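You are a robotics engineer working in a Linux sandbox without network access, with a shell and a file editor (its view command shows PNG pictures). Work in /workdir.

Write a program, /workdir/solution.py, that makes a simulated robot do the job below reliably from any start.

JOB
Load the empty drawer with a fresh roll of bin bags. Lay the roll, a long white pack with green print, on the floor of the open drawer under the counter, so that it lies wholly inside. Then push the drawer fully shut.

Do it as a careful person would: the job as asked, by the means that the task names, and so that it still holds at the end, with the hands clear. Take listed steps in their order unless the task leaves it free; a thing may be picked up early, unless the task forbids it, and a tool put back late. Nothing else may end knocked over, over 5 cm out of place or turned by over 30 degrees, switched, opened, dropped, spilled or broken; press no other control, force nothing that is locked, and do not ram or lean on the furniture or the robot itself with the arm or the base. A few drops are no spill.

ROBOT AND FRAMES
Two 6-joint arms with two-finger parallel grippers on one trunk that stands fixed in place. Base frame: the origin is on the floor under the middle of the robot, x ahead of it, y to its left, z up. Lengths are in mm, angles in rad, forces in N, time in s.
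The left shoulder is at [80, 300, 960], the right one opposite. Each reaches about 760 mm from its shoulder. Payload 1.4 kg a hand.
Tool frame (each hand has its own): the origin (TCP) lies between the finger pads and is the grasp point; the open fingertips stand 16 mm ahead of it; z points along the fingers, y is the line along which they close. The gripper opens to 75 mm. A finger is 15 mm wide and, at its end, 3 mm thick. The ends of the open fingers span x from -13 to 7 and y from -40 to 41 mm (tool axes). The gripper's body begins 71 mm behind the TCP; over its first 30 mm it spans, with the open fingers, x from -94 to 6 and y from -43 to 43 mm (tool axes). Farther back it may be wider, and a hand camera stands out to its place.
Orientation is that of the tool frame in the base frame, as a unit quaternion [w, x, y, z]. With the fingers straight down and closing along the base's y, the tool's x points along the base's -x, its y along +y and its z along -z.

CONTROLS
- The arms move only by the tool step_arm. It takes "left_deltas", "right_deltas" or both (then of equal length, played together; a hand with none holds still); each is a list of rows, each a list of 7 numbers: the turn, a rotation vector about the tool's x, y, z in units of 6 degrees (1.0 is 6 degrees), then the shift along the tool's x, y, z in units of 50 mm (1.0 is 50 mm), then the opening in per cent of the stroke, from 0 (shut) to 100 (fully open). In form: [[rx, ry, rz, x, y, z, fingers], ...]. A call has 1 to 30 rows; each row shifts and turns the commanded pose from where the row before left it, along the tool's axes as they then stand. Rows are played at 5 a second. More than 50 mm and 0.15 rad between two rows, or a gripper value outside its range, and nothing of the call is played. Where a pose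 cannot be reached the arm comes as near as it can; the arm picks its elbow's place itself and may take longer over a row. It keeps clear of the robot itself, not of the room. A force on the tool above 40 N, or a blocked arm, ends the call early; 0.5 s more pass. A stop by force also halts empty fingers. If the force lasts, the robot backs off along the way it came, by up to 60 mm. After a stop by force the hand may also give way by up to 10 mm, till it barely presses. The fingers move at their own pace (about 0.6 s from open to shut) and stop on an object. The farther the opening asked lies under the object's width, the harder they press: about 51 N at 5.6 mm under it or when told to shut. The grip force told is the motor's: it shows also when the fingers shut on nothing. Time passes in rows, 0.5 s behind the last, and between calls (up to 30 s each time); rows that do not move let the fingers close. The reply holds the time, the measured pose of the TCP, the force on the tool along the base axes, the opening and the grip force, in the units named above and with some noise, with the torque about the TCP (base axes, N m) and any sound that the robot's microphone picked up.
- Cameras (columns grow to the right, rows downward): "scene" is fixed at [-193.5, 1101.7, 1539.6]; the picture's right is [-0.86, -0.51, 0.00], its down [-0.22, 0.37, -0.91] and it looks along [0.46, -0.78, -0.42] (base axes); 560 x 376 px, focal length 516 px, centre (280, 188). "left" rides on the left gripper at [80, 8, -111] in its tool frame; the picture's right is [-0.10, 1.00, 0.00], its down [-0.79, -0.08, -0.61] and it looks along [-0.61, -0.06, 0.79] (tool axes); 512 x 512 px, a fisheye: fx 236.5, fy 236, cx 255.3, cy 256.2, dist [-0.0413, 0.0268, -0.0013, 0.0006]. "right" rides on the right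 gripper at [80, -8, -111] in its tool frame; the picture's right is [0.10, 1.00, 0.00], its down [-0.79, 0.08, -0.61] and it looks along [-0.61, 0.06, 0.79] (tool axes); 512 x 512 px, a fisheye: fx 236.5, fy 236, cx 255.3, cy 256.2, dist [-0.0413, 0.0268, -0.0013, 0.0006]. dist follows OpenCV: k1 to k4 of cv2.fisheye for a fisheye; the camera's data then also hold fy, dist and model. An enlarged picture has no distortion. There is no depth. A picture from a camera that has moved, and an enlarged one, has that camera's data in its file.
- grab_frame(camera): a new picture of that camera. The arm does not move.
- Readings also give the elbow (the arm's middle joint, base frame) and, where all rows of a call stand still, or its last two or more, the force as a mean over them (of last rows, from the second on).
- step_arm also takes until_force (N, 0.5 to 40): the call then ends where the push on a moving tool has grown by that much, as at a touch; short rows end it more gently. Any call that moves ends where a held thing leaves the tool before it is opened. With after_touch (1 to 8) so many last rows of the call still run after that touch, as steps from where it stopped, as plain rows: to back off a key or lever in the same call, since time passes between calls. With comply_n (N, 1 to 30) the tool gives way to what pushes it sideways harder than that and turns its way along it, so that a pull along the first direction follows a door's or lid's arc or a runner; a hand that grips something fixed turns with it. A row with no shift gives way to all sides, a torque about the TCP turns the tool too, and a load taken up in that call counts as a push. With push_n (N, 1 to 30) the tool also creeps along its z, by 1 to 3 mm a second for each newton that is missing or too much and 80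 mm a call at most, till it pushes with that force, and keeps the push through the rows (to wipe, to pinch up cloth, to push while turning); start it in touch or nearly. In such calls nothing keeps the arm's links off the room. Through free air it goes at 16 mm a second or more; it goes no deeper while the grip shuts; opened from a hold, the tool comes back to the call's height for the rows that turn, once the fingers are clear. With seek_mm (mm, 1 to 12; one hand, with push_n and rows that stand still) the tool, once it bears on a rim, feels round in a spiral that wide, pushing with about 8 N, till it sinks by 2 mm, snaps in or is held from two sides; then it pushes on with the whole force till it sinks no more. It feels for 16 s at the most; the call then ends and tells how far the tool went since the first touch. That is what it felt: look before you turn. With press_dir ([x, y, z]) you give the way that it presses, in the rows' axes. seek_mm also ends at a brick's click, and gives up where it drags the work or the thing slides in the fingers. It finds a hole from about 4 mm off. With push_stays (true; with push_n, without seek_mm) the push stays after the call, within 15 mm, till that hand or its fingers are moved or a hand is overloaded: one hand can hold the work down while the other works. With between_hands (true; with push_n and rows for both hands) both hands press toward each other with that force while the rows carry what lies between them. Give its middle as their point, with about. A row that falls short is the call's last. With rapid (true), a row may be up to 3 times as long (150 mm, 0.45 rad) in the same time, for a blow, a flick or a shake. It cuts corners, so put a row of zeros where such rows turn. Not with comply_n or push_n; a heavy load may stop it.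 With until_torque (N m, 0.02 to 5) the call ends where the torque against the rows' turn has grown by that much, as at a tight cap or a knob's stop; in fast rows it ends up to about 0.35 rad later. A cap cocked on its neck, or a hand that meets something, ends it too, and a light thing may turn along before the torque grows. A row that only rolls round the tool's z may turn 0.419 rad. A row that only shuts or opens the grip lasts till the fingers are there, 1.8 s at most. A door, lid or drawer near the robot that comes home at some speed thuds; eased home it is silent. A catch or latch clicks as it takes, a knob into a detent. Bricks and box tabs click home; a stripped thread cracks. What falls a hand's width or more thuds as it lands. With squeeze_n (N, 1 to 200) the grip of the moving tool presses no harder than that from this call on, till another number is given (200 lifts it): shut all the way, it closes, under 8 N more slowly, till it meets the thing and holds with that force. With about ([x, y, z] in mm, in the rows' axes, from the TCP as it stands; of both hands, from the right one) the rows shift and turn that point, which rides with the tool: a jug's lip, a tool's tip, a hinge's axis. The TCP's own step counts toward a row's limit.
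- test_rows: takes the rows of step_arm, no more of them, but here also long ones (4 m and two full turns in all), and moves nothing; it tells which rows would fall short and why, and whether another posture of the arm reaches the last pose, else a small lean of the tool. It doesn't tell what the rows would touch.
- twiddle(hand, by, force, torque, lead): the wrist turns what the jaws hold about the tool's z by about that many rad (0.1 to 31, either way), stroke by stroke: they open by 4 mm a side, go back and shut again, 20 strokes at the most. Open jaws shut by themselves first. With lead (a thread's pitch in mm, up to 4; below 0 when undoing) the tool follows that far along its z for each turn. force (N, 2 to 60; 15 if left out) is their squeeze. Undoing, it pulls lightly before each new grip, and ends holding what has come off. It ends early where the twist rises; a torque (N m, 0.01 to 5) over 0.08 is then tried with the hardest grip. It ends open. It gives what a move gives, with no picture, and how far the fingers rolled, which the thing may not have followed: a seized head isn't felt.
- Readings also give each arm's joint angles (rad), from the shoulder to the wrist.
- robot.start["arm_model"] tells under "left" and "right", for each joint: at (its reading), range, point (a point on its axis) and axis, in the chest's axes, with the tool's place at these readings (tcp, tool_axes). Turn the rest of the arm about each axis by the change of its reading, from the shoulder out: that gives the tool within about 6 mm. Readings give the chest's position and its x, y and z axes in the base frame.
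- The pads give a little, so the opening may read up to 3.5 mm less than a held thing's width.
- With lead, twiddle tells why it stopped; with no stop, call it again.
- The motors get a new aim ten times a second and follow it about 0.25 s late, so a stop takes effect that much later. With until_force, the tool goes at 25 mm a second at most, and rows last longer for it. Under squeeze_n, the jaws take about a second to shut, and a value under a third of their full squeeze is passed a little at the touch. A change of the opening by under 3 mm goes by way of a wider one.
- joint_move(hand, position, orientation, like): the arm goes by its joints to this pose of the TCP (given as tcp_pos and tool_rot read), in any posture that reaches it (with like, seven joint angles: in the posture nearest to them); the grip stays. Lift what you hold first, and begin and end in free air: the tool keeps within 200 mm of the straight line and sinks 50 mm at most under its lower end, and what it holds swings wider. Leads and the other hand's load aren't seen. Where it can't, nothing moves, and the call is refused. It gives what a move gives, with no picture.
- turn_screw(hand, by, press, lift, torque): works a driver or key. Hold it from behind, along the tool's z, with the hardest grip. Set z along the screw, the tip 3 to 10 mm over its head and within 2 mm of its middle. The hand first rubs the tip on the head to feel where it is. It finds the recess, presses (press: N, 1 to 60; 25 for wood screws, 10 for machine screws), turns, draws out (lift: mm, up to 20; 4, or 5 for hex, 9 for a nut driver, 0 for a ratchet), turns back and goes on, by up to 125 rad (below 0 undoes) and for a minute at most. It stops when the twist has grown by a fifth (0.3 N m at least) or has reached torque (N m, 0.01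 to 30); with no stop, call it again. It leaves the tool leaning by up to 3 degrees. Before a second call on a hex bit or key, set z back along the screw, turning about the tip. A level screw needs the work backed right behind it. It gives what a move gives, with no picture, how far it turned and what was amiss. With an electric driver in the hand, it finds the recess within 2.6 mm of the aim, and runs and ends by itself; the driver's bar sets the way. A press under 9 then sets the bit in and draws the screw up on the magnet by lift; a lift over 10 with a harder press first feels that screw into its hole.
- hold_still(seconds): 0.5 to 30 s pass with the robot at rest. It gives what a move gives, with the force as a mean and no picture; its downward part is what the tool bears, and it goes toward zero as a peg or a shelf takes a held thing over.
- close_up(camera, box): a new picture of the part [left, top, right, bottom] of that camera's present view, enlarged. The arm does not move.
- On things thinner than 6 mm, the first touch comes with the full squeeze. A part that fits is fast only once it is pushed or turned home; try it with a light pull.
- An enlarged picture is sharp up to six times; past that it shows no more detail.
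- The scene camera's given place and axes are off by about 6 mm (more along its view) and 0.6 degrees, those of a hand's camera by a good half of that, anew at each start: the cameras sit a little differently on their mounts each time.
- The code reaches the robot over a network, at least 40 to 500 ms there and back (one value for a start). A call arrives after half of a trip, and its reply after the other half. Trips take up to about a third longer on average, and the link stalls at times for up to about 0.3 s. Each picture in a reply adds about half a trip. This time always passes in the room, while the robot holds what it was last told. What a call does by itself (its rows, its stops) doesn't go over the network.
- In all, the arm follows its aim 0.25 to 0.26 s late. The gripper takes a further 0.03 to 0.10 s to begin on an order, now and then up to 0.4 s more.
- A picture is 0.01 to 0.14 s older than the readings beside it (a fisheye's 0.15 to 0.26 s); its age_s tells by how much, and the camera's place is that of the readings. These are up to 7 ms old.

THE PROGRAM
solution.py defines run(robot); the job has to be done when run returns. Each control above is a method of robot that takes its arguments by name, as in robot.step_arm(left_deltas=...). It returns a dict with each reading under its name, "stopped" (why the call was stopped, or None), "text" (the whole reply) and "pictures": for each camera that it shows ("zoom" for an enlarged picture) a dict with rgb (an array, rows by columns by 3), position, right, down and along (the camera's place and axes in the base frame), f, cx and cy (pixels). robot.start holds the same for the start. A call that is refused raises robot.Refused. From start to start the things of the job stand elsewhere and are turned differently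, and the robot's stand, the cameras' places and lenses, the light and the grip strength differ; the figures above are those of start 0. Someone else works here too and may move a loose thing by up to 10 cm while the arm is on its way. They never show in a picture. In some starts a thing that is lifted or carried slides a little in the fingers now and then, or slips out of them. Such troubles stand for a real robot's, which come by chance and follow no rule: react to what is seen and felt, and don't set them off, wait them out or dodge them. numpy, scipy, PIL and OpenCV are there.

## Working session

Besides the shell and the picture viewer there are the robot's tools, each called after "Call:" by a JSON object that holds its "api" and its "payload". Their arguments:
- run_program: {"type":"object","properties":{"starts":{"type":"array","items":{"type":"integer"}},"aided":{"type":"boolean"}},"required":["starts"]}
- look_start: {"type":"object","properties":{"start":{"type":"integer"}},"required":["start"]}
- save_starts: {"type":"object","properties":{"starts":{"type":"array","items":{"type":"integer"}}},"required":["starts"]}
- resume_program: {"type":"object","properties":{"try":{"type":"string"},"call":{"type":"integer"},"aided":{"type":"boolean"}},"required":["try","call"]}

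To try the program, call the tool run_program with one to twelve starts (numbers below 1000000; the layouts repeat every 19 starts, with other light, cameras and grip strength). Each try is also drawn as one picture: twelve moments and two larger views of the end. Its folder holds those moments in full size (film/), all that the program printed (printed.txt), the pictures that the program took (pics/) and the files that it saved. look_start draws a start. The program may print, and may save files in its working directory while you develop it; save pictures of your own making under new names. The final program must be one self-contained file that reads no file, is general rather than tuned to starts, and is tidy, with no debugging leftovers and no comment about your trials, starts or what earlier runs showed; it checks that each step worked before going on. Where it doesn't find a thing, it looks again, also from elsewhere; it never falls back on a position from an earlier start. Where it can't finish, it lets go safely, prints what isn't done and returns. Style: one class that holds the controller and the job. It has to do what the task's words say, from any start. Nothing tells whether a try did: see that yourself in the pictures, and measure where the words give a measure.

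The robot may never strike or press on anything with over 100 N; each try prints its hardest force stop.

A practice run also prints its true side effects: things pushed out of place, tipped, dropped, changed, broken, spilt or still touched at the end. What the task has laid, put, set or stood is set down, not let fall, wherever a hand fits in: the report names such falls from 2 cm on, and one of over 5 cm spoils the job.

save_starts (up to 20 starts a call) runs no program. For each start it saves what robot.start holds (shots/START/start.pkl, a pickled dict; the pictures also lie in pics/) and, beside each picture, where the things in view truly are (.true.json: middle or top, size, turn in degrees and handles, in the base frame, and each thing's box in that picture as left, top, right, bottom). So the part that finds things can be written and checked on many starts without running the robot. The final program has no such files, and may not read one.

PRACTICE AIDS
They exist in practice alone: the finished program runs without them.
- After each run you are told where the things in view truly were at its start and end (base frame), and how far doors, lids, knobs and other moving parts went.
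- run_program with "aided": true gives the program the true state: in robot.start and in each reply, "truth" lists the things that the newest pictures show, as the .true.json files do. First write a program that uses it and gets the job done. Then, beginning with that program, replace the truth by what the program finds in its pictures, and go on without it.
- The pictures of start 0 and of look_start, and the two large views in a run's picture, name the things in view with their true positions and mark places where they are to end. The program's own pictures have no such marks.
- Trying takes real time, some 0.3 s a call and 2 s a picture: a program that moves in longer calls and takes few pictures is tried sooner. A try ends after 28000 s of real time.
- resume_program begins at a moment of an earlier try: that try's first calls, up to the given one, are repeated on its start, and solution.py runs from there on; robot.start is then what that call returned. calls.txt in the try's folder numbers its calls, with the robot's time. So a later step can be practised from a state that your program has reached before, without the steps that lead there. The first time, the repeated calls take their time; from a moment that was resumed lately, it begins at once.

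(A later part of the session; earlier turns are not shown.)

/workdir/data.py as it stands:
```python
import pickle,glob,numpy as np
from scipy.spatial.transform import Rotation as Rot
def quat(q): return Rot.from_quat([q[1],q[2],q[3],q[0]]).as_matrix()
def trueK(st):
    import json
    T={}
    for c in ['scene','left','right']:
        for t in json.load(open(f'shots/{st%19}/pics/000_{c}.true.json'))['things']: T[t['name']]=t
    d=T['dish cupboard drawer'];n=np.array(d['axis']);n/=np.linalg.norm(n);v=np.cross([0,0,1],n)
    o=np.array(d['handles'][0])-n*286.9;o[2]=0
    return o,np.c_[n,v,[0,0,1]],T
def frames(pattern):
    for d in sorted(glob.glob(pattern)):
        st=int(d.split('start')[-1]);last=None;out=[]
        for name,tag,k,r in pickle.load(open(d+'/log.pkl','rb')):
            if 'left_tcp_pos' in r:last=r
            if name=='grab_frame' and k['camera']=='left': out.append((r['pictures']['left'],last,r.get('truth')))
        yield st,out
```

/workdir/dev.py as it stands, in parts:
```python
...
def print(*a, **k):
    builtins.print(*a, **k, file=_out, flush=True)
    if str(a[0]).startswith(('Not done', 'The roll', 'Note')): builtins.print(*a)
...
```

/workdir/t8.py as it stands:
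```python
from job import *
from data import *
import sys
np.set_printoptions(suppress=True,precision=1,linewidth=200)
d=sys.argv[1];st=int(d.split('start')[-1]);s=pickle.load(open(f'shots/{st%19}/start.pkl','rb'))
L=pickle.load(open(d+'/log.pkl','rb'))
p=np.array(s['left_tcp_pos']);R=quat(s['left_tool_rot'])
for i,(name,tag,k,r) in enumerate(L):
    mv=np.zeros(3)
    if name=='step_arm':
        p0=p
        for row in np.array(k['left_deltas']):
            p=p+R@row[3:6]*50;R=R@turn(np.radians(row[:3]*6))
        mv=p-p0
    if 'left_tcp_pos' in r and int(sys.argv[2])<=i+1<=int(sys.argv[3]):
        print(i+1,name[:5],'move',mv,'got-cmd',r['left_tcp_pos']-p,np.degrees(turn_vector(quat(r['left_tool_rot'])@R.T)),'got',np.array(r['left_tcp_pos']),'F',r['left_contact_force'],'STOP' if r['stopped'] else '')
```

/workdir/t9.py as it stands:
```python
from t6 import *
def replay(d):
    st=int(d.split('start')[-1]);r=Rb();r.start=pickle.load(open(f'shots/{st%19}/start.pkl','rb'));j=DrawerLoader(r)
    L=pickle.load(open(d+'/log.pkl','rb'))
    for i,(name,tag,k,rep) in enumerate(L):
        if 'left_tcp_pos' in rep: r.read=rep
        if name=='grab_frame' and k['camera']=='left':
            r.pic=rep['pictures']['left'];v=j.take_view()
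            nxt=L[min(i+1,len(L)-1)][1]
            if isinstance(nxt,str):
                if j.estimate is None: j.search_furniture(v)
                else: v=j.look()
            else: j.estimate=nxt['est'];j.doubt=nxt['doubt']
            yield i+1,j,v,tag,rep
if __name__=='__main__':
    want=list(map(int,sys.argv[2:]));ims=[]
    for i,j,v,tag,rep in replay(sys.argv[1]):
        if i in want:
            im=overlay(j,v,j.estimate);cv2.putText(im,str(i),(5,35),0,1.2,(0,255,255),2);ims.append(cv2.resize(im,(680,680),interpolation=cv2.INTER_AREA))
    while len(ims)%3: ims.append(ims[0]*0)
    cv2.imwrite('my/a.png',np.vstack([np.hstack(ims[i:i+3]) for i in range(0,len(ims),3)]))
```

View /workdir/runs/006_start2/film.png

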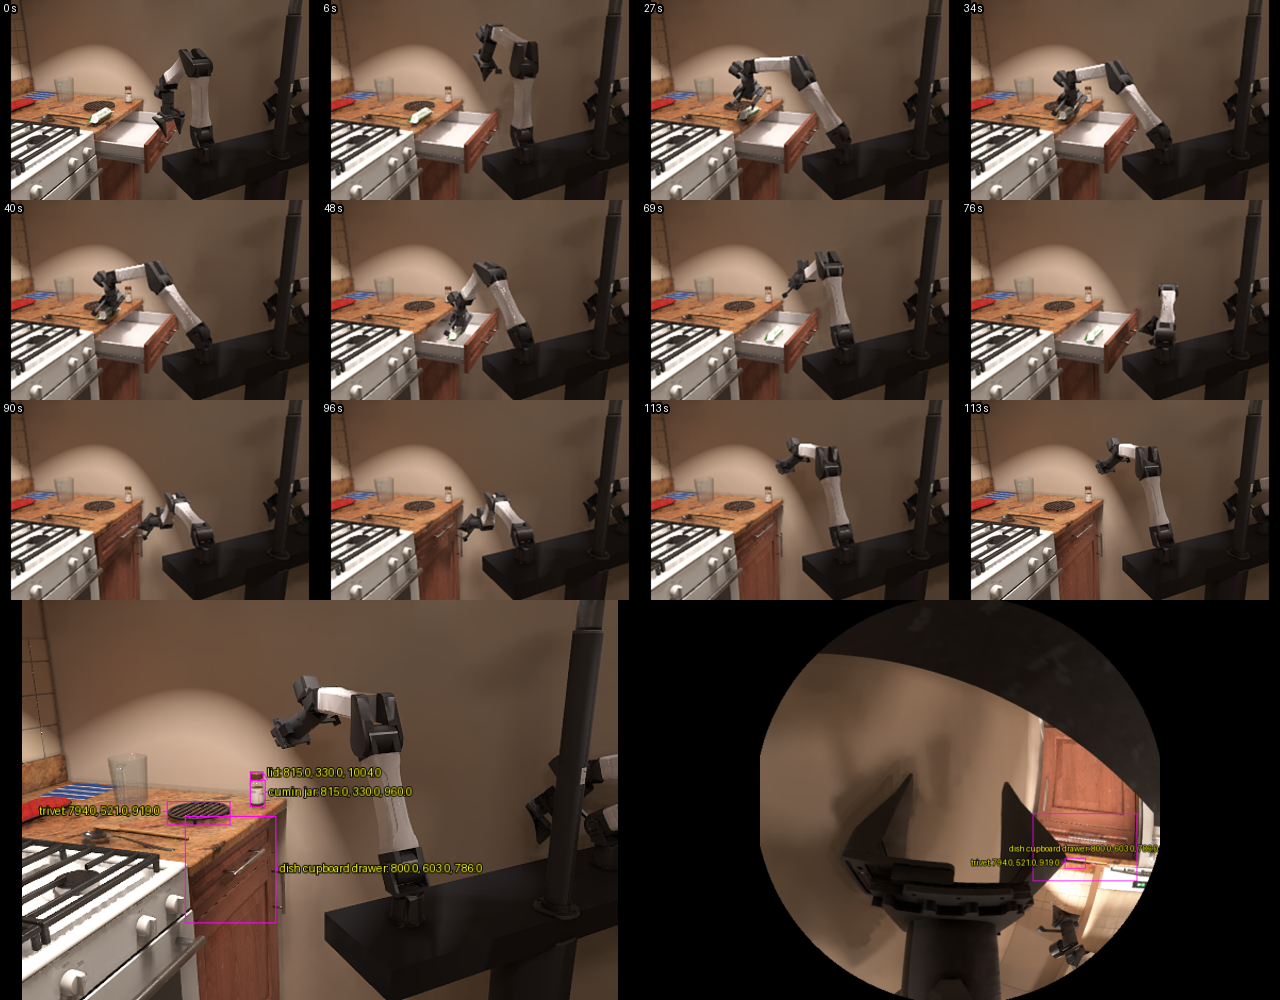

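```bash
cd /workdir && export OMP_NUM_THREADS=1 OPENBLAS_NUM_THREADS=1 && python3 t9.py runs/006_start4 3 7 11 14 19 29 34 2>&1 | tail -3; python3 t8.py runs/006_start2 32 38;  python3 t8.py runs/006_start4 32 38; python3 -c "
import pickle
for d in ['006_start2','006_start4']:
    L=pickle.load(open('runs/'+d+'/log.pkl','rb'))
    for i,(n,t,k,r) in enumerate(L):
        if n=='grab_frame': print(i+1,end=' ')
    for i in (34,35,36):
        print(L[i][3]['text'][:900]); print([ (t['name'],t.get('now')) for t in L[i][3].get('truth') or []])
"
```

```text
32 step_ move [ -35.9  105.1 -226.7] got-cmd [10.2  2.7 21.7] [ 0.9 -2.3 -0.2] got [531.6 120.1 781.6] F [-1.8, 1.4, 1.9] 
33 hold_ move [0. 0. 0.] got-cmd [10.5  2.9 22. ] [ 0.9 -2.4 -0.3] got [531.9 120.3 781.9] F [-2.9, 1.8, 1.9] 
35 step_ move [245.1 244.8 -13.2] got-cmd [-41.7 -53.1  27.1] [ 0.7 -1.7  0.2] got [724.8 309.1 773.8] F [-3.2, 0.1, 1.3] STOP
36 step_ move [53.5 59.6  3.3] got-cmd [ -89.8 -111.3   25. ] [ 0.7 -0.4  0.2] got [730.3 310.6 775. ] F [4.9, -1.8, -1.1] STOP
37 step_ move [47.9 58.1  3.5] got-cmd [-118.6 -143.7   21.5] [0.6 0.6 0.3] got [749.4 336.3 775. ] F [5.6, -0.8, -2.4] STOP
38 step_ move [-34.  -29.6   4.4] got-cmd [-120.1 -140.9   15.3] [ 0.6  0.4 -0.2] got [713.9 309.5 773.2] F [10.7, -1.1, -6.2] 
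32 step_ move [ -25.8   98.5 -232.6] got-cmd [ 3.9 -0.2 18.9] [ 0.3 -0.9 -0.9] got [547.2 118.5 796.3] F [-4.5, 2.7, 5.0] 
33 hold_ move [0. 0. 0.] got-cmd [ 4.1 -0.  19. ] [ 0.2 -1.1 -0.8] got [547.4 118.7 796.4] F [-3.0, 1.2, 2.9] 
35 step_ move [233.6 256.5  -6.8] got-cmd [-32.2 -46.8  27.2] [ 0.1 -2.  -0.4] got [744.7 328.4 797.8] F [3.1, -1.4, -1.4] STOP
36 step_ move [39.7 51.8 -5.9] got-cmd [-72.8 -97.9  27.1] [ 0.2 -1.1 -0.3] got [743.8 329.1 791.8] F [4.7, -0.8, -1.9] STOP
37 step_ move [40.8 51.1  0.6] got-cmd [-113.5 -148.2   19.9] [ 0.5  1.6 -0.1] got [743.9 329.9 785.2] F [6.0, -0.4, -2.1] STOP
38 step_ move [-33.2 -30.7   7.5] got-cmd [-113.6 -146.5   14.9] [ 0.7  1.9 -1. ] got [710.6 300.9 787.7] F [7.3, -0.5, -4.6] 
4 6 9 11 14 19 29 34 time: 89.7
left_tcp_pos: [724.8, 309.1, 773.8]
left_tool_rot: [0.452, 0.246, 0.734, 0.443]
left_contact_force: [-3.2, 0.1, 1.3]
left_wrist_torque: [-0.01, -0.04, -0.03]
left_finger_gap: 0.0
left_finger_force: 38.5
left_joint angles: [0.176, 1.401, 0.0, 1.098, -0.682, 2.183, -0.955]
left_elbow: [336.1, 250.3, 1003.9]
right_tcp_pos: [245.6, -312.8, 876.6]
right_tool_rot: [0.337, -0.126, 0.931, -0.052]
right_contact_force: [0.7, -0.2, 1.0]
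right_wrist_torque: [0.01, 0.03, 0.04]
right_finger_gap: 74.8
right_finger_force: 0.0
right_joint angles: [0.009, -0.894, 0.0, 2.854, 0.483, 1.588, -0.265]
right_elbow: [-127.0, -300.9, 1126.7]
left joints allow a turn about the tool's z of: [1.047, -2.967]
chest position: [0.1, 0.1, 959.9]
chest axes: [[1.0, 0.0, 0.0], [0.0, 1.0, 0.0], [0.0, 0.0, 1.0]]
stopped in row 22 (left hand): the force on the tool changed by as much as was asked; the commanded pos
[('roll of trash bags', None), ('dish cupboard drawer', 32.8), ('cumin jar', None), ('lid', None), ('trivet', None), ('dish cupboard door', 0.0), ('wooden spoon', None)]
time: 91.3
left_tcp_pos: [730.3, 310.6, 775.0]
left_tool_rot: [0.449, 0.247, 0.736, 0.442]
left_contact_force: [4.9, -1.8, -1.1]
left_wrist_torque: [0.05, 0.09, 0.05]
left_finger_gap: 0.0
left_finger_force: 38.6
left_joint angles: [0.171, 1.417, 0.0, 1.047, -0.642, 2.18, -0.956]
left_elbow: [337.6, 251.2, 999.2]
right_tcp_pos: [245.5, -312.8, 876.5]
right_tool_rot: [0.337, -0.126, 0.931, -0.052]
right_contact_force: [0.5, -0.3, 0.4]
right_wrist_torque: [0.02, -0.01, 0.02]
right_finger_gap: 74.8
right_finger_force: 0.1
right_joint angles: [0.01, -0.892, 0.0, 2.854, 0.483, 1.588, -0.265]
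right_elbow: [-126.7, -301.7, 1126.6]
left joints allow a turn about the tool's z of: [1.047, -2.967]
chest position: [0.1, 0.1, 959.9]
chest axes: [[1.0, 0.0, 0.0], [0.0, 1.0, 0.0], [0.0, 0.0, 1.0]]
stopped in row 3 (left hand): the force on the tool changed by as much as was asked; the commanded pose now
[('roll of trash bags', None), ('dish cupboard drawer', 29.5), ('cumin jar', None), ('lid', None), ('trivet', None), ('dish cupboard door', 0.0), ('wooden spoon', None)]
time: 94.0
left_tcp_pos: [749.4, 336.3, 775.0]
left_tool_rot: [0.451, 0.245, 0.735, 0.443]
left_contact_force: [5.6, -0.8, -2.4]
left_wrist_torque: [0.0, 0.01, 0.08]
left_finger_gap: 0.0
left_finger_force: 38.2
left_joint angles: [0.122, 1.492, 0.0, 0.885, -0.567, 2.135, -0.969]
left_elbow: [341.6, 264.9, 983.7]
right_tcp_pos: [245.5, -312.7, 876.4]
right_tool_rot: [0.337, -0.126, 0.932, -0.052]
right_contact_force: [-0.5, -0.8, 0.3]
right_wrist_torque: [-0.02, 0.01, 0.0]
right_finger_gap: 74.8
right_finger_force: 0.1
right_joint angles: [0.01, -0.892, 0.0, 2.854, 0.483, 1.588, -0.265]
right_elbow: [-126.7, -301.7, 1126.6]
left joints allow a turn about the tool's z of: [1.047, -2.967]
chest position: [0.1, 0.1, 959.9]
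chest axes: [[1.0, 0.0, 0.0], [0.0, 1.0, 0.0], [0.0, 0.0, 1.0]]
heard: click
stopped in row 5 (left hand): the force on the tool changed by as much as was asked; the comma
[('roll of trash bags', None), ('dish cupboard drawer', 0.0), ('cumin jar', None), ('trivet', None), ('lid', None), ('dish cupboard door', 0.0), ('wooden spoon', None)]
4 6 9 11 14 19 29 34 time: 89.1
left_tcp_pos: [744.7, 328.4, 797.8]
left_tool_rot: [0.471, 0.222, 0.716, 0.465]
left_contact_force: [3.1, -1.4, -1.4]
left_wrist_torque: [-0.03, 0.01, 0.0]
left_finger_gap: 0.1
left_finger_force: 39.4
left_joint angles: [0.143, 1.45, 0.0, 0.956, -0.682, 2.189, -0.991]
left_elbow: [337.5, 260.6, 990.9]
right_tcp_pos: [239.9, -310.9, 873.6]
right_tool_rot: [0.331, -0.132, 0.933, -0.047]
right_contact_force: [-0.2, -0.4, 0.0]
right_wrist_torque: [-0.04, 0.0, 0.01]
right_finger_gap: 74.8
right_finger_force: 0.0
right_joint angles: [0.014, -0.913, 0.0, 2.862, 0.51, 1.581, -0.271]
right_elbow: [-128.8, -302.6, 1123.1]
left joints allow a turn about the tool's z of: [1.047, -2.967]
chest position: [0.2, -0.0, 960.0]
chest axes: [[1.0, 0.0, 0.0], [0.0, 1.0, 0.0], [0.0, 0.0, 1.0]]
heard: click
stopped in row 24 (left hand): the force on the tool changed by as much as was asked; the com
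[('roll of trash bags', None), ('dish cupboard drawer', -0.0), ('cumin jar', None), ('lid', None), ('trivet', None), ('dish cupboard door', 0.0), ('wooden spoon', None)]
time: 90.4
left_tcp_pos: [743.8, 329.1, 791.8]
left_tool_rot: [0.46, 0.228, 0.721, 0.465]
left_contact_force: [4.7, -0.8, -1.9]
left_wrist_torque: [0.03, 0.05, 0.04]
left_finger_gap: 0.1
left_finger_force: 39.3
left_joint angles: [0.143, 1.459, 0.0, 0.942, -0.654, 2.192, -0.991]
left_elbow: [339.7, 258.9, 990.5]
right_tcp_pos: [239.9, -310.9, 873.6]
right_tool_rot: [0.331, -0.132, 0.933, -0.047]
right_contact_force: [-0.4, -1.3, -1.1]
right_wrist_torque: [-0.02, -0.03, -0.01]
right_finger_gap: 74.9
right_finger_force: 0.0
right_joint angles: [0.014, -0.913, 0.0, 2.862, 0.51, 1.581, -0.271]
right_elbow: [-128.8, -302.6, 1123.1]
left joints allow a turn about the tool's z of: [1.047, -2.967]
chest position: [0.2, -0.0, 960.0]
chest axes: [[1.0, 0.0, 0.0], [0.0, 1.0, 0.0], [0.0, 0.0, 1.0]]
stopped in row 3 (left hand): the force on the tool changed by as much as was asked; the commanded pos
[('roll of trash bags', None), ('dish cupboard drawer', -0.0), ('cumin jar', None), ('lid', None), ('trivet', None), ('dish cupboard door', 0.0), ('wooden spoon', None)]
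time: 91.7
left_tcp_pos: [743.9, 329.9, 785.2]
left_tool_rot: [0.447, 0.235, 0.728, 0.463]
left_contact_force: [6.0, -0.4, -2.1]
left_wrist_torque: [0.01, 0.12, 0.1]
left_finger_gap: 0.1
left_finger_force: 39.7
left_joint angles: [0.143, 1.473, 0.0, 0.915, -0.604, 2.194, -0.991]
left_elbow: [340.1, 260.6, 985.8]
right_tcp_pos: [239.9, -310.8, 873.6]
right_tool_rot: [0.331, -0.132, 0.933, -0.047]
right_contact_force: [-0.2, -1.0, 0.1]
right_wrist_torque: [0.01, -0.02, 0.06]
right_finger_gap: 74.9
right_finger_force: 0.1
right_joint angles: [0.016, -0.913, 0.0, 2.862, 0.51, 1.581, -0.271]
right_elbow: [-128.8, -302.6, 1123.1]
left joints allow a turn about the tool's z of: [1.047, -2.967]
chest position: [0.2, -0.0, 960.0]
chest axes: [[1.0, 0.0, 0.0], [0.0, 1.0, 0.0], [0.0, 0.0, 1.0]]
stopped in row 3 (left hand): the force on the tool changed by as much as was asked; the commanded pose n
[('roll of trash bags', None), ('dish cupboard drawer', -0.0), ('cumin jar', None), ('lid', None), ('trivet', None), ('dish cupboard door', 0.0), ('wooden spoon', None)]
```

```bash
cd /workdir && cat > t14.py <<'E'
import pickle,glob,sys,numpy as np
for d in sorted(glob.glob('runs/'+sys.argv[1]+'_*')):
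    L=pickle.load(open(d+'/log.pkl','rb'));out=[]
    for i,(n,t,k,r) in enumerate(L):
        if n=='step_arm' and k.get('until_force',0)>=18 and k['left_deltas'][0][6]==0:
            s=[t['now'] for t in r.get('truth') or [] if t['name']=='dish cupboard drawer']
            out.append('F%d %s slide %s %s'%(k['until_force'],'STOP' if r['stopped'] else 'thru',s,r.get('heard','')))
    print(d[5:],' | '.join(out))
E
python3 t14.py '00[456]'; python3 -c "
import pickle
L=pickle.load(open('runs/006_start2/log.pkl','rb'))
print(L[34][3]['text'][850:]);print([t for t in L[34][3]['truth'] if 'drawer' in t['name']])"; cat runs/006_start2/printed.txt
```

```text
004_start0 F20 STOP slide [-0.0] click | F20 STOP slide [-0.0]  | F20 STOP slide [-0.0]  | F20 STOP slide [-0.0]  | F20 STOP slide [-0.0]  | F20 STOP slide [-0.0]  | F20 STOP slide [-0.0]  | F20 STOP slide [-0.0]  | F20 STOP slide [-0.0]  | F20 STOP slide [-0.0] 
005_start1 F20 thru slide [67.2]  | F20 thru slide [67.1]  | F20 STOP slide [-0.0] click | F20 STOP slide [-0.0] 
005_start11 
005_start13 F20 STOP slide [-0.0] click | F20 STOP slide [-0.0] 
005_start2 
005_start3 F20 thru slide [68.1]  | F20 thru slide [68.1]  | F20 STOP slide [-0.0] click | F20 STOP slide [-0.0] 
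005_start5 F20 thru slide [69.3]  | F20 thru slide [69.3]  | F20 STOP slide [-0.0] click | F20 STOP slide [-0.0] 
006_start11 F18 STOP slide [-0.0] click
006_start15 F18 thru slide [70.5]  | F18 STOP slide [-0.0] click
006_start17 F18 thru slide [72.7]  | F18 STOP slide [-0.0] click
006_start2 F18 STOP slide [32.8]  | F20 STOP slide [29.5]  | F24 STOP slide [0.0] click
006_start4 F18 STOP slide [-0.0] click | F20 STOP slide [-0.0]  | F24 STOP slide [-0.0] 
006_start9 F18 STOP slide [-0.0] click
changed by as much as was asked; the commanded pose now lies on the row's line, as far along as the tool got
[{'name': 'dish cupboard drawer', 'centre': [777.0, 580.0, 786.0], 'handles': [[603.0, 407.0, 804.0]], 'moves': 'slides', 'axis': [-0.71, -0.71, 0.0], 'now': 32.8, 'shut_open': [0.0, 475.0]}]
The roll lies in the drawer, and the drawer is shut.
```

View /workdir/runs/006_start2/film/08_90s.png

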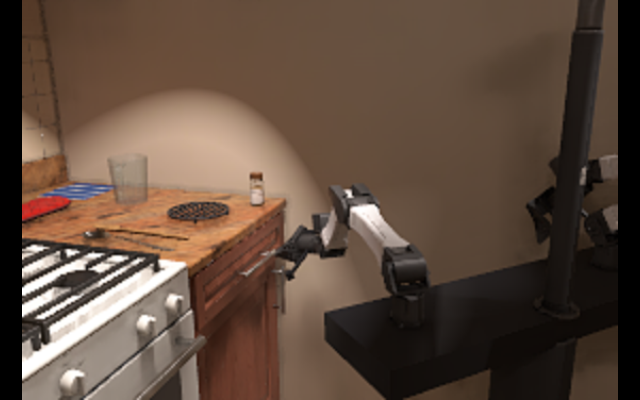

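```bash
cd /workdir && for s in 15 11 17 9 4 2; do echo == $s; grep -E "^(look|search|find_roll|plan_grip)" runs/006_start$s/trace.txt | cut -c1-200; done; python3 -c "
from data import *
o,K,T=trueK(2)
for n,t in T.items():
    print(n, ((np.array(t.get('centre',t.get('top')))-o)@K).round(), [((np.array(h)-o)@K).round() for h in t.get('handles',[])], t.get('size'))
"; cat cal2.py | head -60
```

```text
== 15
search_furniture (1.4s) (True, 'xy 560 148 head 224.4 slide 279.2 twist [ 2.2 -6.4 -0.8] shift [-0.4  0.1  2. ] | true 561 152 slide 280')
look (0.3s) #6 good True matched 167 xy 560 148 head 224.4 slide 279.2 twist [ 2.2 -6.5 -0.8] shift [-0.4  0.1  2.1] | true 561 152 slide 280
find_roll (0.6s) [ -35.5 -192.3  937. ] head 172.2 score 0.88 | true [ -43. -185.  937.] head 174.0 tilt 2
plan_grip (0.9s) [-1. 19. -7.  0.]
look (0.2s) #9 good True matched 187 xy 570 161 head 229.4 slide 281.4 twist [-2.4 -5.1 -5.7] shift [1.1 0.6 0.5] | true 561 152 slide 280
find_roll (1.2s) [ -45.4 -191.6  937. ] head 173.4 score 0.92 | true [ -43. -185.  937.] head 174.0 tilt 2
look (0.3s) #14 good True matched 105 xy 572 165 head 230.1 slide 281.7 twist [-3.5 -4.  -5.6] shift [ 1.  -0.4  0.8] | true 561 152 slide 280
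find_roll (0.4s) [ -43.7 -186.7  937. ] head 173.7 score 0.86 | true [ -43. -185.  937.] head 174.0 tilt 2
look (0.3s) #25 good True matched 36 xy 576 168 head 231.3 slide 280.2 twist [-3.7 -4.2 -6.8] shift [ 0.2 -0.7  2.3] | true 561 152 slide 280
find_roll (1.6s) [128.  -63.6 795. ] head 1.3 score 0.73 | true [126. -38. 794.] head 1.0 tilt 2
look (0.5s) #30 good False matched 39 xy 576 168 head 231.3 slide 280.2 twist [-3.7 -4.2 -6.8] shift [ 0.2 -0.7  2.3] | true 561 152 slide 280
look (0.4s) #34 good True matched 64 xy 576 169 head 231.5 slide 72.8 twist [-3.3 -3.7 -9.1] shift [-0.1 -0.7  0.6] | true 561 152 slide 70
look (0.3s) #39 good False matched 8 xy 576 169 head 231.5 slide 72.8 twist [-3.3 -3.7 -9.1] shift [-0.1 -0.7  0.6] | true 561 152 slide 70
== 11
search_furniture (1.4s) (True, 'xy 711 291 head 226.5 slide 274.7 twist [ 0.2 -3.1 -0.5] shift [-0.2 -0.1  4. ] | true 702 294 slide 280')
look (0.3s) #6 good True matched 195 xy 712 292 head 226.5 slide 276.0 twist [ 0.1 -3.1 -0.4] shift [-0.3 -0.1  5.9] | true 702 294 slide 280
find_roll (0.7s) [-35.6 -58.5 937. ] head 168.9 score 0.85 | true [-36. -48. 937.] head 174.0 tilt 2
plan_grip (1.4s) [ -1.  47. -21.  18.]
look (0.3s) #9 good True matched 104 xy 715 284 head 223.7 slide 280.2 twist [-0.2 -2.6  2. ] shift [-0.  -0.3  7.8] | true 702 294 slide 280
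find_roll (1.1s) [-32.5 -61.7 937. ] head 172.1 score 0.85 | true [-36. -48. 937.] head 174.0 tilt 2
look (0.3s) #14 good True matched 62 xy 715 283 head 223.6 slide 280.4 twist [-0.1 -2.4  2.1] shift [0.5 0.1 6.5] | true 702 294 slide 280
find_roll (2.1s) [-35.9 -62.3 937. ] head 167.3 score 0.63 | true [-36. -48. 937.] head 174.0 tilt 2
look (0.2s) #24 good True matched 45 xy 715 284 head 223.5 slide 280.2 twist [-0.1 -2.4  2.3] shift [ 0.3 -0.1 10.4] | true 702 294 slide 280
find_roll (1.3s) [ 73.4  33.5 795. ] head 179.8 score 0.72 | true [ 75.  40. 794.] head 1.0 tilt 2
look (0.3s) #29 good True matched 87 xy 713 287 head 224.6 slide 279.3 twist [-1.3 -2.2 -0.2] shift [0.7 1.1 8.7] | true 702 294 slide 280
== 17
search_furniture (1.6s) (True, 'xy 628 82 head 223.3 slide 287.9 twist [ 0.3  3.3 -0.2] shift [-0.   0.1 -2.6] | true 632 81 slide 280')
look (0.2s) #6 good True matched 213 xy 628 82 head 223.3 slide 287.5 twist [ 0.4  3.3 -0.3] shift [ 0.   0.1 -3.7] | true 632 81 slide 280
find_roll (1.4s) [ -49.  -170.1  937. ] head 0.3 score 0.92 | true [ -50. -168.  937.] head 180.0 tilt 2
plan_grip (1.3s) [-1. 26. -7.  0.]
look (0.3s) #9 good True matched 201 xy 625 80 head 223.5 slide 284.7 twist [ 2.3  2.5 -1.2] shift [ 1.5  0.  -5. ] | true 632 81 slide 280
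find_roll (1.7s) [ -52.6 -165.9  937. ] head 0.7 score 0.79 | true [ -50. -168.  937.] head 180.0 tilt 2
look (0.2s) #14 good True matched 79 xy 624 79 head 223.3 slide 284.1 twist [ 2.3  2.3 -0.8] shift [ 2.1  0.2 -6.8] | true 632 81 slide 280
find_roll (2.1s) [ -55.3 -166.4  937. ] head 2.7 score 0.74 | true [ -50. -168.  937.] head 180.0 tilt 2
look (0.2s) #25 good False matched 15 xy 624 79 head 223.3 slide 284.1 twist [ 2.3  2.3 -0.8] shift [ 2.1  0.2 -6.8] | true 632 81 slide 280
find_roll (1.1s) [122.6 -26.5 795. ] head 0.5 score 0.78 | true [121. -38. 794.] head 180.0 tilt 2
look (0.7s) #30 good True matched 61 xy 624 80 head 223.4 slide 283.3 twist [0.8 2.1 0. ] shift [ 2.   0.3 -3.9] | true 632 81 slide 280
look (0.5s) #34 good True matched 37 xy 623 78 head 223.2 slide 76.4 twist [1.8 2.1 0.1] shift [  2.4   0.8 -11.1] | true 631 81 slide 73
look (0.3s) #39 good True matched 57 xy 622 79 head 223.3 slide 82.1 twist [1.6 2.  1.2] shift [  3.2   0.3 -10. ] | true 631 81 slide 73
== 9
search_furniture (1.5s) (True, 'xy 631 223 head 225.4 slide 280.1 twist [-2.9  1.4  2.1] shift [ 0.1 -0.  -1.7] | true 632 223 slide 280')
look (0.2s) #6 good True matched 195 xy 632 223 head 225.4 slide 279.8 twist [-3.   1.3  2.1] shift [ 0.2 -0.1 -2. ] | true 632 223 slide 280
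find_roll (1.6s) [-22.5 -45.5 937. ] head 172.1 score 0.87 | true [-24. -43. 937.] head 173.0 tilt 2
plan_grip (0.9s) [ -1.  33. -14.   0.]
look (0.3s) #9 good True matched 102 xy 630 223 head 226.0 slide 279.4 twist [-2.2  2.8  0.9] shift [-0.4 -0.3 -2.6] | true 632 223 slide 280
find_roll (1.0s) [-25.3 -46.8 937. ] head 172.7 score 0.92 | true [-24. -43. 937.] head 173.0 tilt 2
look (0.3s) #14 good True matched 70 xy 630 221 head 225.6 slide 279.8 twist [-1.9  2.8  1.4] shift [ 0.1  0.2 -2. ] | true 632 223 slide 280
find_roll (0.9s) [-26.7 -48.  937. ] head 172.5 score 0.88 | true [-24. -43. 937.] head 173.0 tilt 2
look (0.3s) #24 good True matched 52 xy 630 222 head 225.9 slide 279.3 twist [-1.8  3.   0.9] shift [-0.  -0.3 -4.9] | true 632 223 slide 280
find_roll (1.9s) [ 73.1 -26.8 795. ] head 179.0 score 0.81 | true [ 73. -21. 794.] head 0.0 tilt 2
look (0.4s) #29 good False matched 46 xy 630 222 head 225.9 slide 279.3 twist [-1.8  3.   0.9] shift [-0.  -0.3 -4.9] | true 632 223 slide 280
== 4
search_furniture (1.5s) (True, 'xy 628 445 head 226.2 slide 281.9 twist [ 0.9  3.9 -0.8] shift [ 0.4  0.3 -6.3] | true 632 435 slide 280')
look (0.2s) #6 good True matched 199 xy 628 443 head 226.3 slide 280.4 twist [ 1.   3.8 -0.9] shift [ 0.4  0.3 -8.2] | true 632 435 slide 280
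find_roll (2.0s) [ -51.5 -144.8  937. ] head 0.6 score 0.86 | true [ -50. -147.  937.] head 180.0 tilt 2
plan_grip (1.0s) [ -1.  33. -21.   0.]
look (0.3s) #9 good True matched 87 xy 629 449 head 228.1 slide 281.0 twist [ 1.7  2.1 -2.9] shift [-1.2 -1.  -3.5] | true 632 435 slide 280
find_roll (0.4s) [ -60.8 -191.   937. ] head 2.2 score 0.74 | true [ -50. -207.  937.] head 180.0 tilt 2
look (0.2s) #11 good True matched 129 xy 631 446 head 228.0 slide 280.8 twist [ 1.6  1.  -3.2] shift [-1.9 -0.5 -4. ] | true 632 435 slide 280
find_roll (2.5s) [ -59.9 -193.9  937. ] head 1.9 score 0.73 | true [ -50. -207.  937.] head 180.0 tilt 2
plan_grip (1.4s) [  1.  26. -21.   0.]
look (0.2s) #14 good True matched 180 xy 632 445 head 227.7 slide 280.8 twist [ 2.2  0.5 -3.1] shift [-3.1 -0.8 -5.5] | true 632 435 slide 280
find_roll (1.7s) [ -55.4 -206.6  937. ] head 1.7 score 0.82 | true [ -50. -207.  937.] head 180.0 tilt 2
look (0.2s) #19 good True matched 99 xy 633 443 head 227.6 slide 280.5 twist [ 2.2  0.4 -2.7] shift [-3.2  1.  -7.2] | true 632 435 slide 280
find_roll (1.0s) [ -57.1 -206.2  937. ] head 2.3 score 0.78 | true [ -50. -207.  937.] head 180.0 tilt 2
look (0.4s) #29 good True matched 32 xy 633 443 head 227.5 slide 281.2 twist [ 2.2  1.  -2.3] shift [ -2.4   1.1 -12.1] | true 632 435 slide 280
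find_roll (1.9s) [ 65.2 -29.  795. ] head 179.6 score 0.73 | true [ 64. -28. 794.] head 180.0 tilt 2
look (0.3s) #34 good False matched 0 xy 633 443 head 227.5 slide 281.2 twist [ 2.2  1.  -2.3] shift [ -2.4   1.1 -12.1] | true 632 435 slide 280
== 2
search_furniture (1.4s) (True, 'xy 633 426 head 223.9 slide 277.5 twist [ 1.9 -1.  -1.1] shift [-0.1  0.   2.9] | true 632 435 slide 280')
look (0.3s) #6 good True matched 203 xy 633 426 head 223.9 slide 277.7 twist [ 1.9 -1.  -1.2] shift [-0.1  0.1  3.3] | true 632 435 slide 280
find_roll (0.7s) [ -49.4 -146.8  937. ] head 179.9 score 0.85 | true [ -50. -146.  937.] head 180.0 tilt 2
plan_grip (1.5s) [ -1.  33. -21.   0.]
look (0.2s) #9 good True matched 119 xy 628 435 head 225.1 slide 278.7 twist [-0.1 -0.9 -2.1] shift [0.2 0.1 2. ] | true 632 435 slide 280
find_roll (1.3s) [-38.2 -95.2 937. ] head 0.0 score 0.95 | true [-35. -91. 937.] head 1.0 tilt 2
look (0.2s) #11 good True matched 124 xy 629 435 head 225.0 slide 278.7 twist [-0.3 -1.1 -2.1] shift [-0.2  0.2  2.7] | true 632 435 slide 280
find_roll (0.9s) [-38.  -95.4 937. ] head 0.3 score 0.95 | true [-35. -91. 937.] head 1.0 tilt 2
plan_grip (1.8s) [ -1.  40. -21.   0.]
look (0.2s) #14 good True matched 112 xy 629 434 head 224.9 slide 278.5 twist [-0.7 -1.1 -2. ] shift [-0.1  0.2  3.6] | true 632 435 slide 280
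find_roll (1.0s) [-37.3 -91.1 937. ] head 179.8 score 0.95 | true [-35. -91. 937.] head 1.0 tilt 2
look (0.2s) #19 good True matched 57 xy 629 435 head 225.0 slide 278.6 twist [-0.9 -1.  -2.1] shift [-0.8 -0.4  3.9] | true 632 435 slide 280
find_roll (0.9s) [-38.8 -91.1 937. ] head 176.5 score 0.85 | true [-35. -91. 937.] head 1.0 tilt 2
look (0.3s) #29 good True matched 52 xy 630 436 head 225.2 slide 277.8 twist [-0.5 -1.1 -2.8] shift [-1.6 -1.2  2.7] | true 632 435 slide 280
find_roll (1.9s) [ 63.6   3.4 795. ] head 178.2 score 0.75 | true [ 66.   6. 794.] head 180.0 tilt 2
look (0.3s) #34 good True matched 29 xy 630 436 head 225.0 slide 277.9 twist [-0.2 -1.1 -2.4] shift [-1.2 -1.2  1.8] | true 632 435 slide 280
roll of trash bags [ -50. -146.  937.] [] [190.0, 50.0, 53.0]
dish cupboard drawer inside [-24.  -1. 768.] [] [471.0, 486.0]
dish cupboard drawer [ 42.  -0. 786.] [array([287.,  -0., 804.])] None
gas range front right knob [  17. -386.  856.] [array([  17., -386.,  856.])] None
from t10 import *
import job
C={(d,i):e for d,i,e in pickle.load(open('cal.pkl','rb'))}
V=[]
for d in sorted(glob.glob('runs/00[45]_*')):
    st=int(d.split('start')[-1])
    for i,j,v,tag,rep in replay(d):
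        t=true_roll(st,rep)
        if (d,i) in C and t and t.centre[2]>900 and t.tilt<5:
            e=C[d,i].copy();e[:2]=trueK(st)[0][:2];V.append((d,i,j,v,t,e))
print(len(V))
def shape(p):
    hl,ry,rz,L,w,dz,ez=p
    x,a=grid((-hl,hl),np.radians(np.arange(0,360,20)))
    return np.vstack([np.column_stack([x,ry*np.cos(a),rz*np.sin(a)+dz]),np.column_stack(grid((-L,L),(-w,w),ez))])
def total(p):
    job.roll_shape=lambda:shape(p);out=[]
    for d,i,j,v,t,e in V:
        j.estimate=e;al,ac,h=grid(np.arange(-6,7,2),np.arange(-3,3.1,1),np.radians([-1.5,0,1.5]))
        F=turn_about(UP,h+np.arctan2(t.axis[1],t.axis[0]));c=t.centre+al[:,None]*F[...,0]+ac[:,None]*F[...,1]
        out.append(j.score_rolls(v,t.centre[None],c,F,1.5).max())
    return np.mean(out)
p=np.array([60,25,25,95,24,0,0.]);best=total(p);print(best)
for step in (4,2,1,1):
    for k in range(7):
        for sg in (1,-1):
            while 1:
                q=p.copy();q[k]+=sg*step*(2 if k==0 else .5 if k in(1,2) else 1);s=total(q)
                if s<=best:break
                p,best=q,s
    print(p,best)
```

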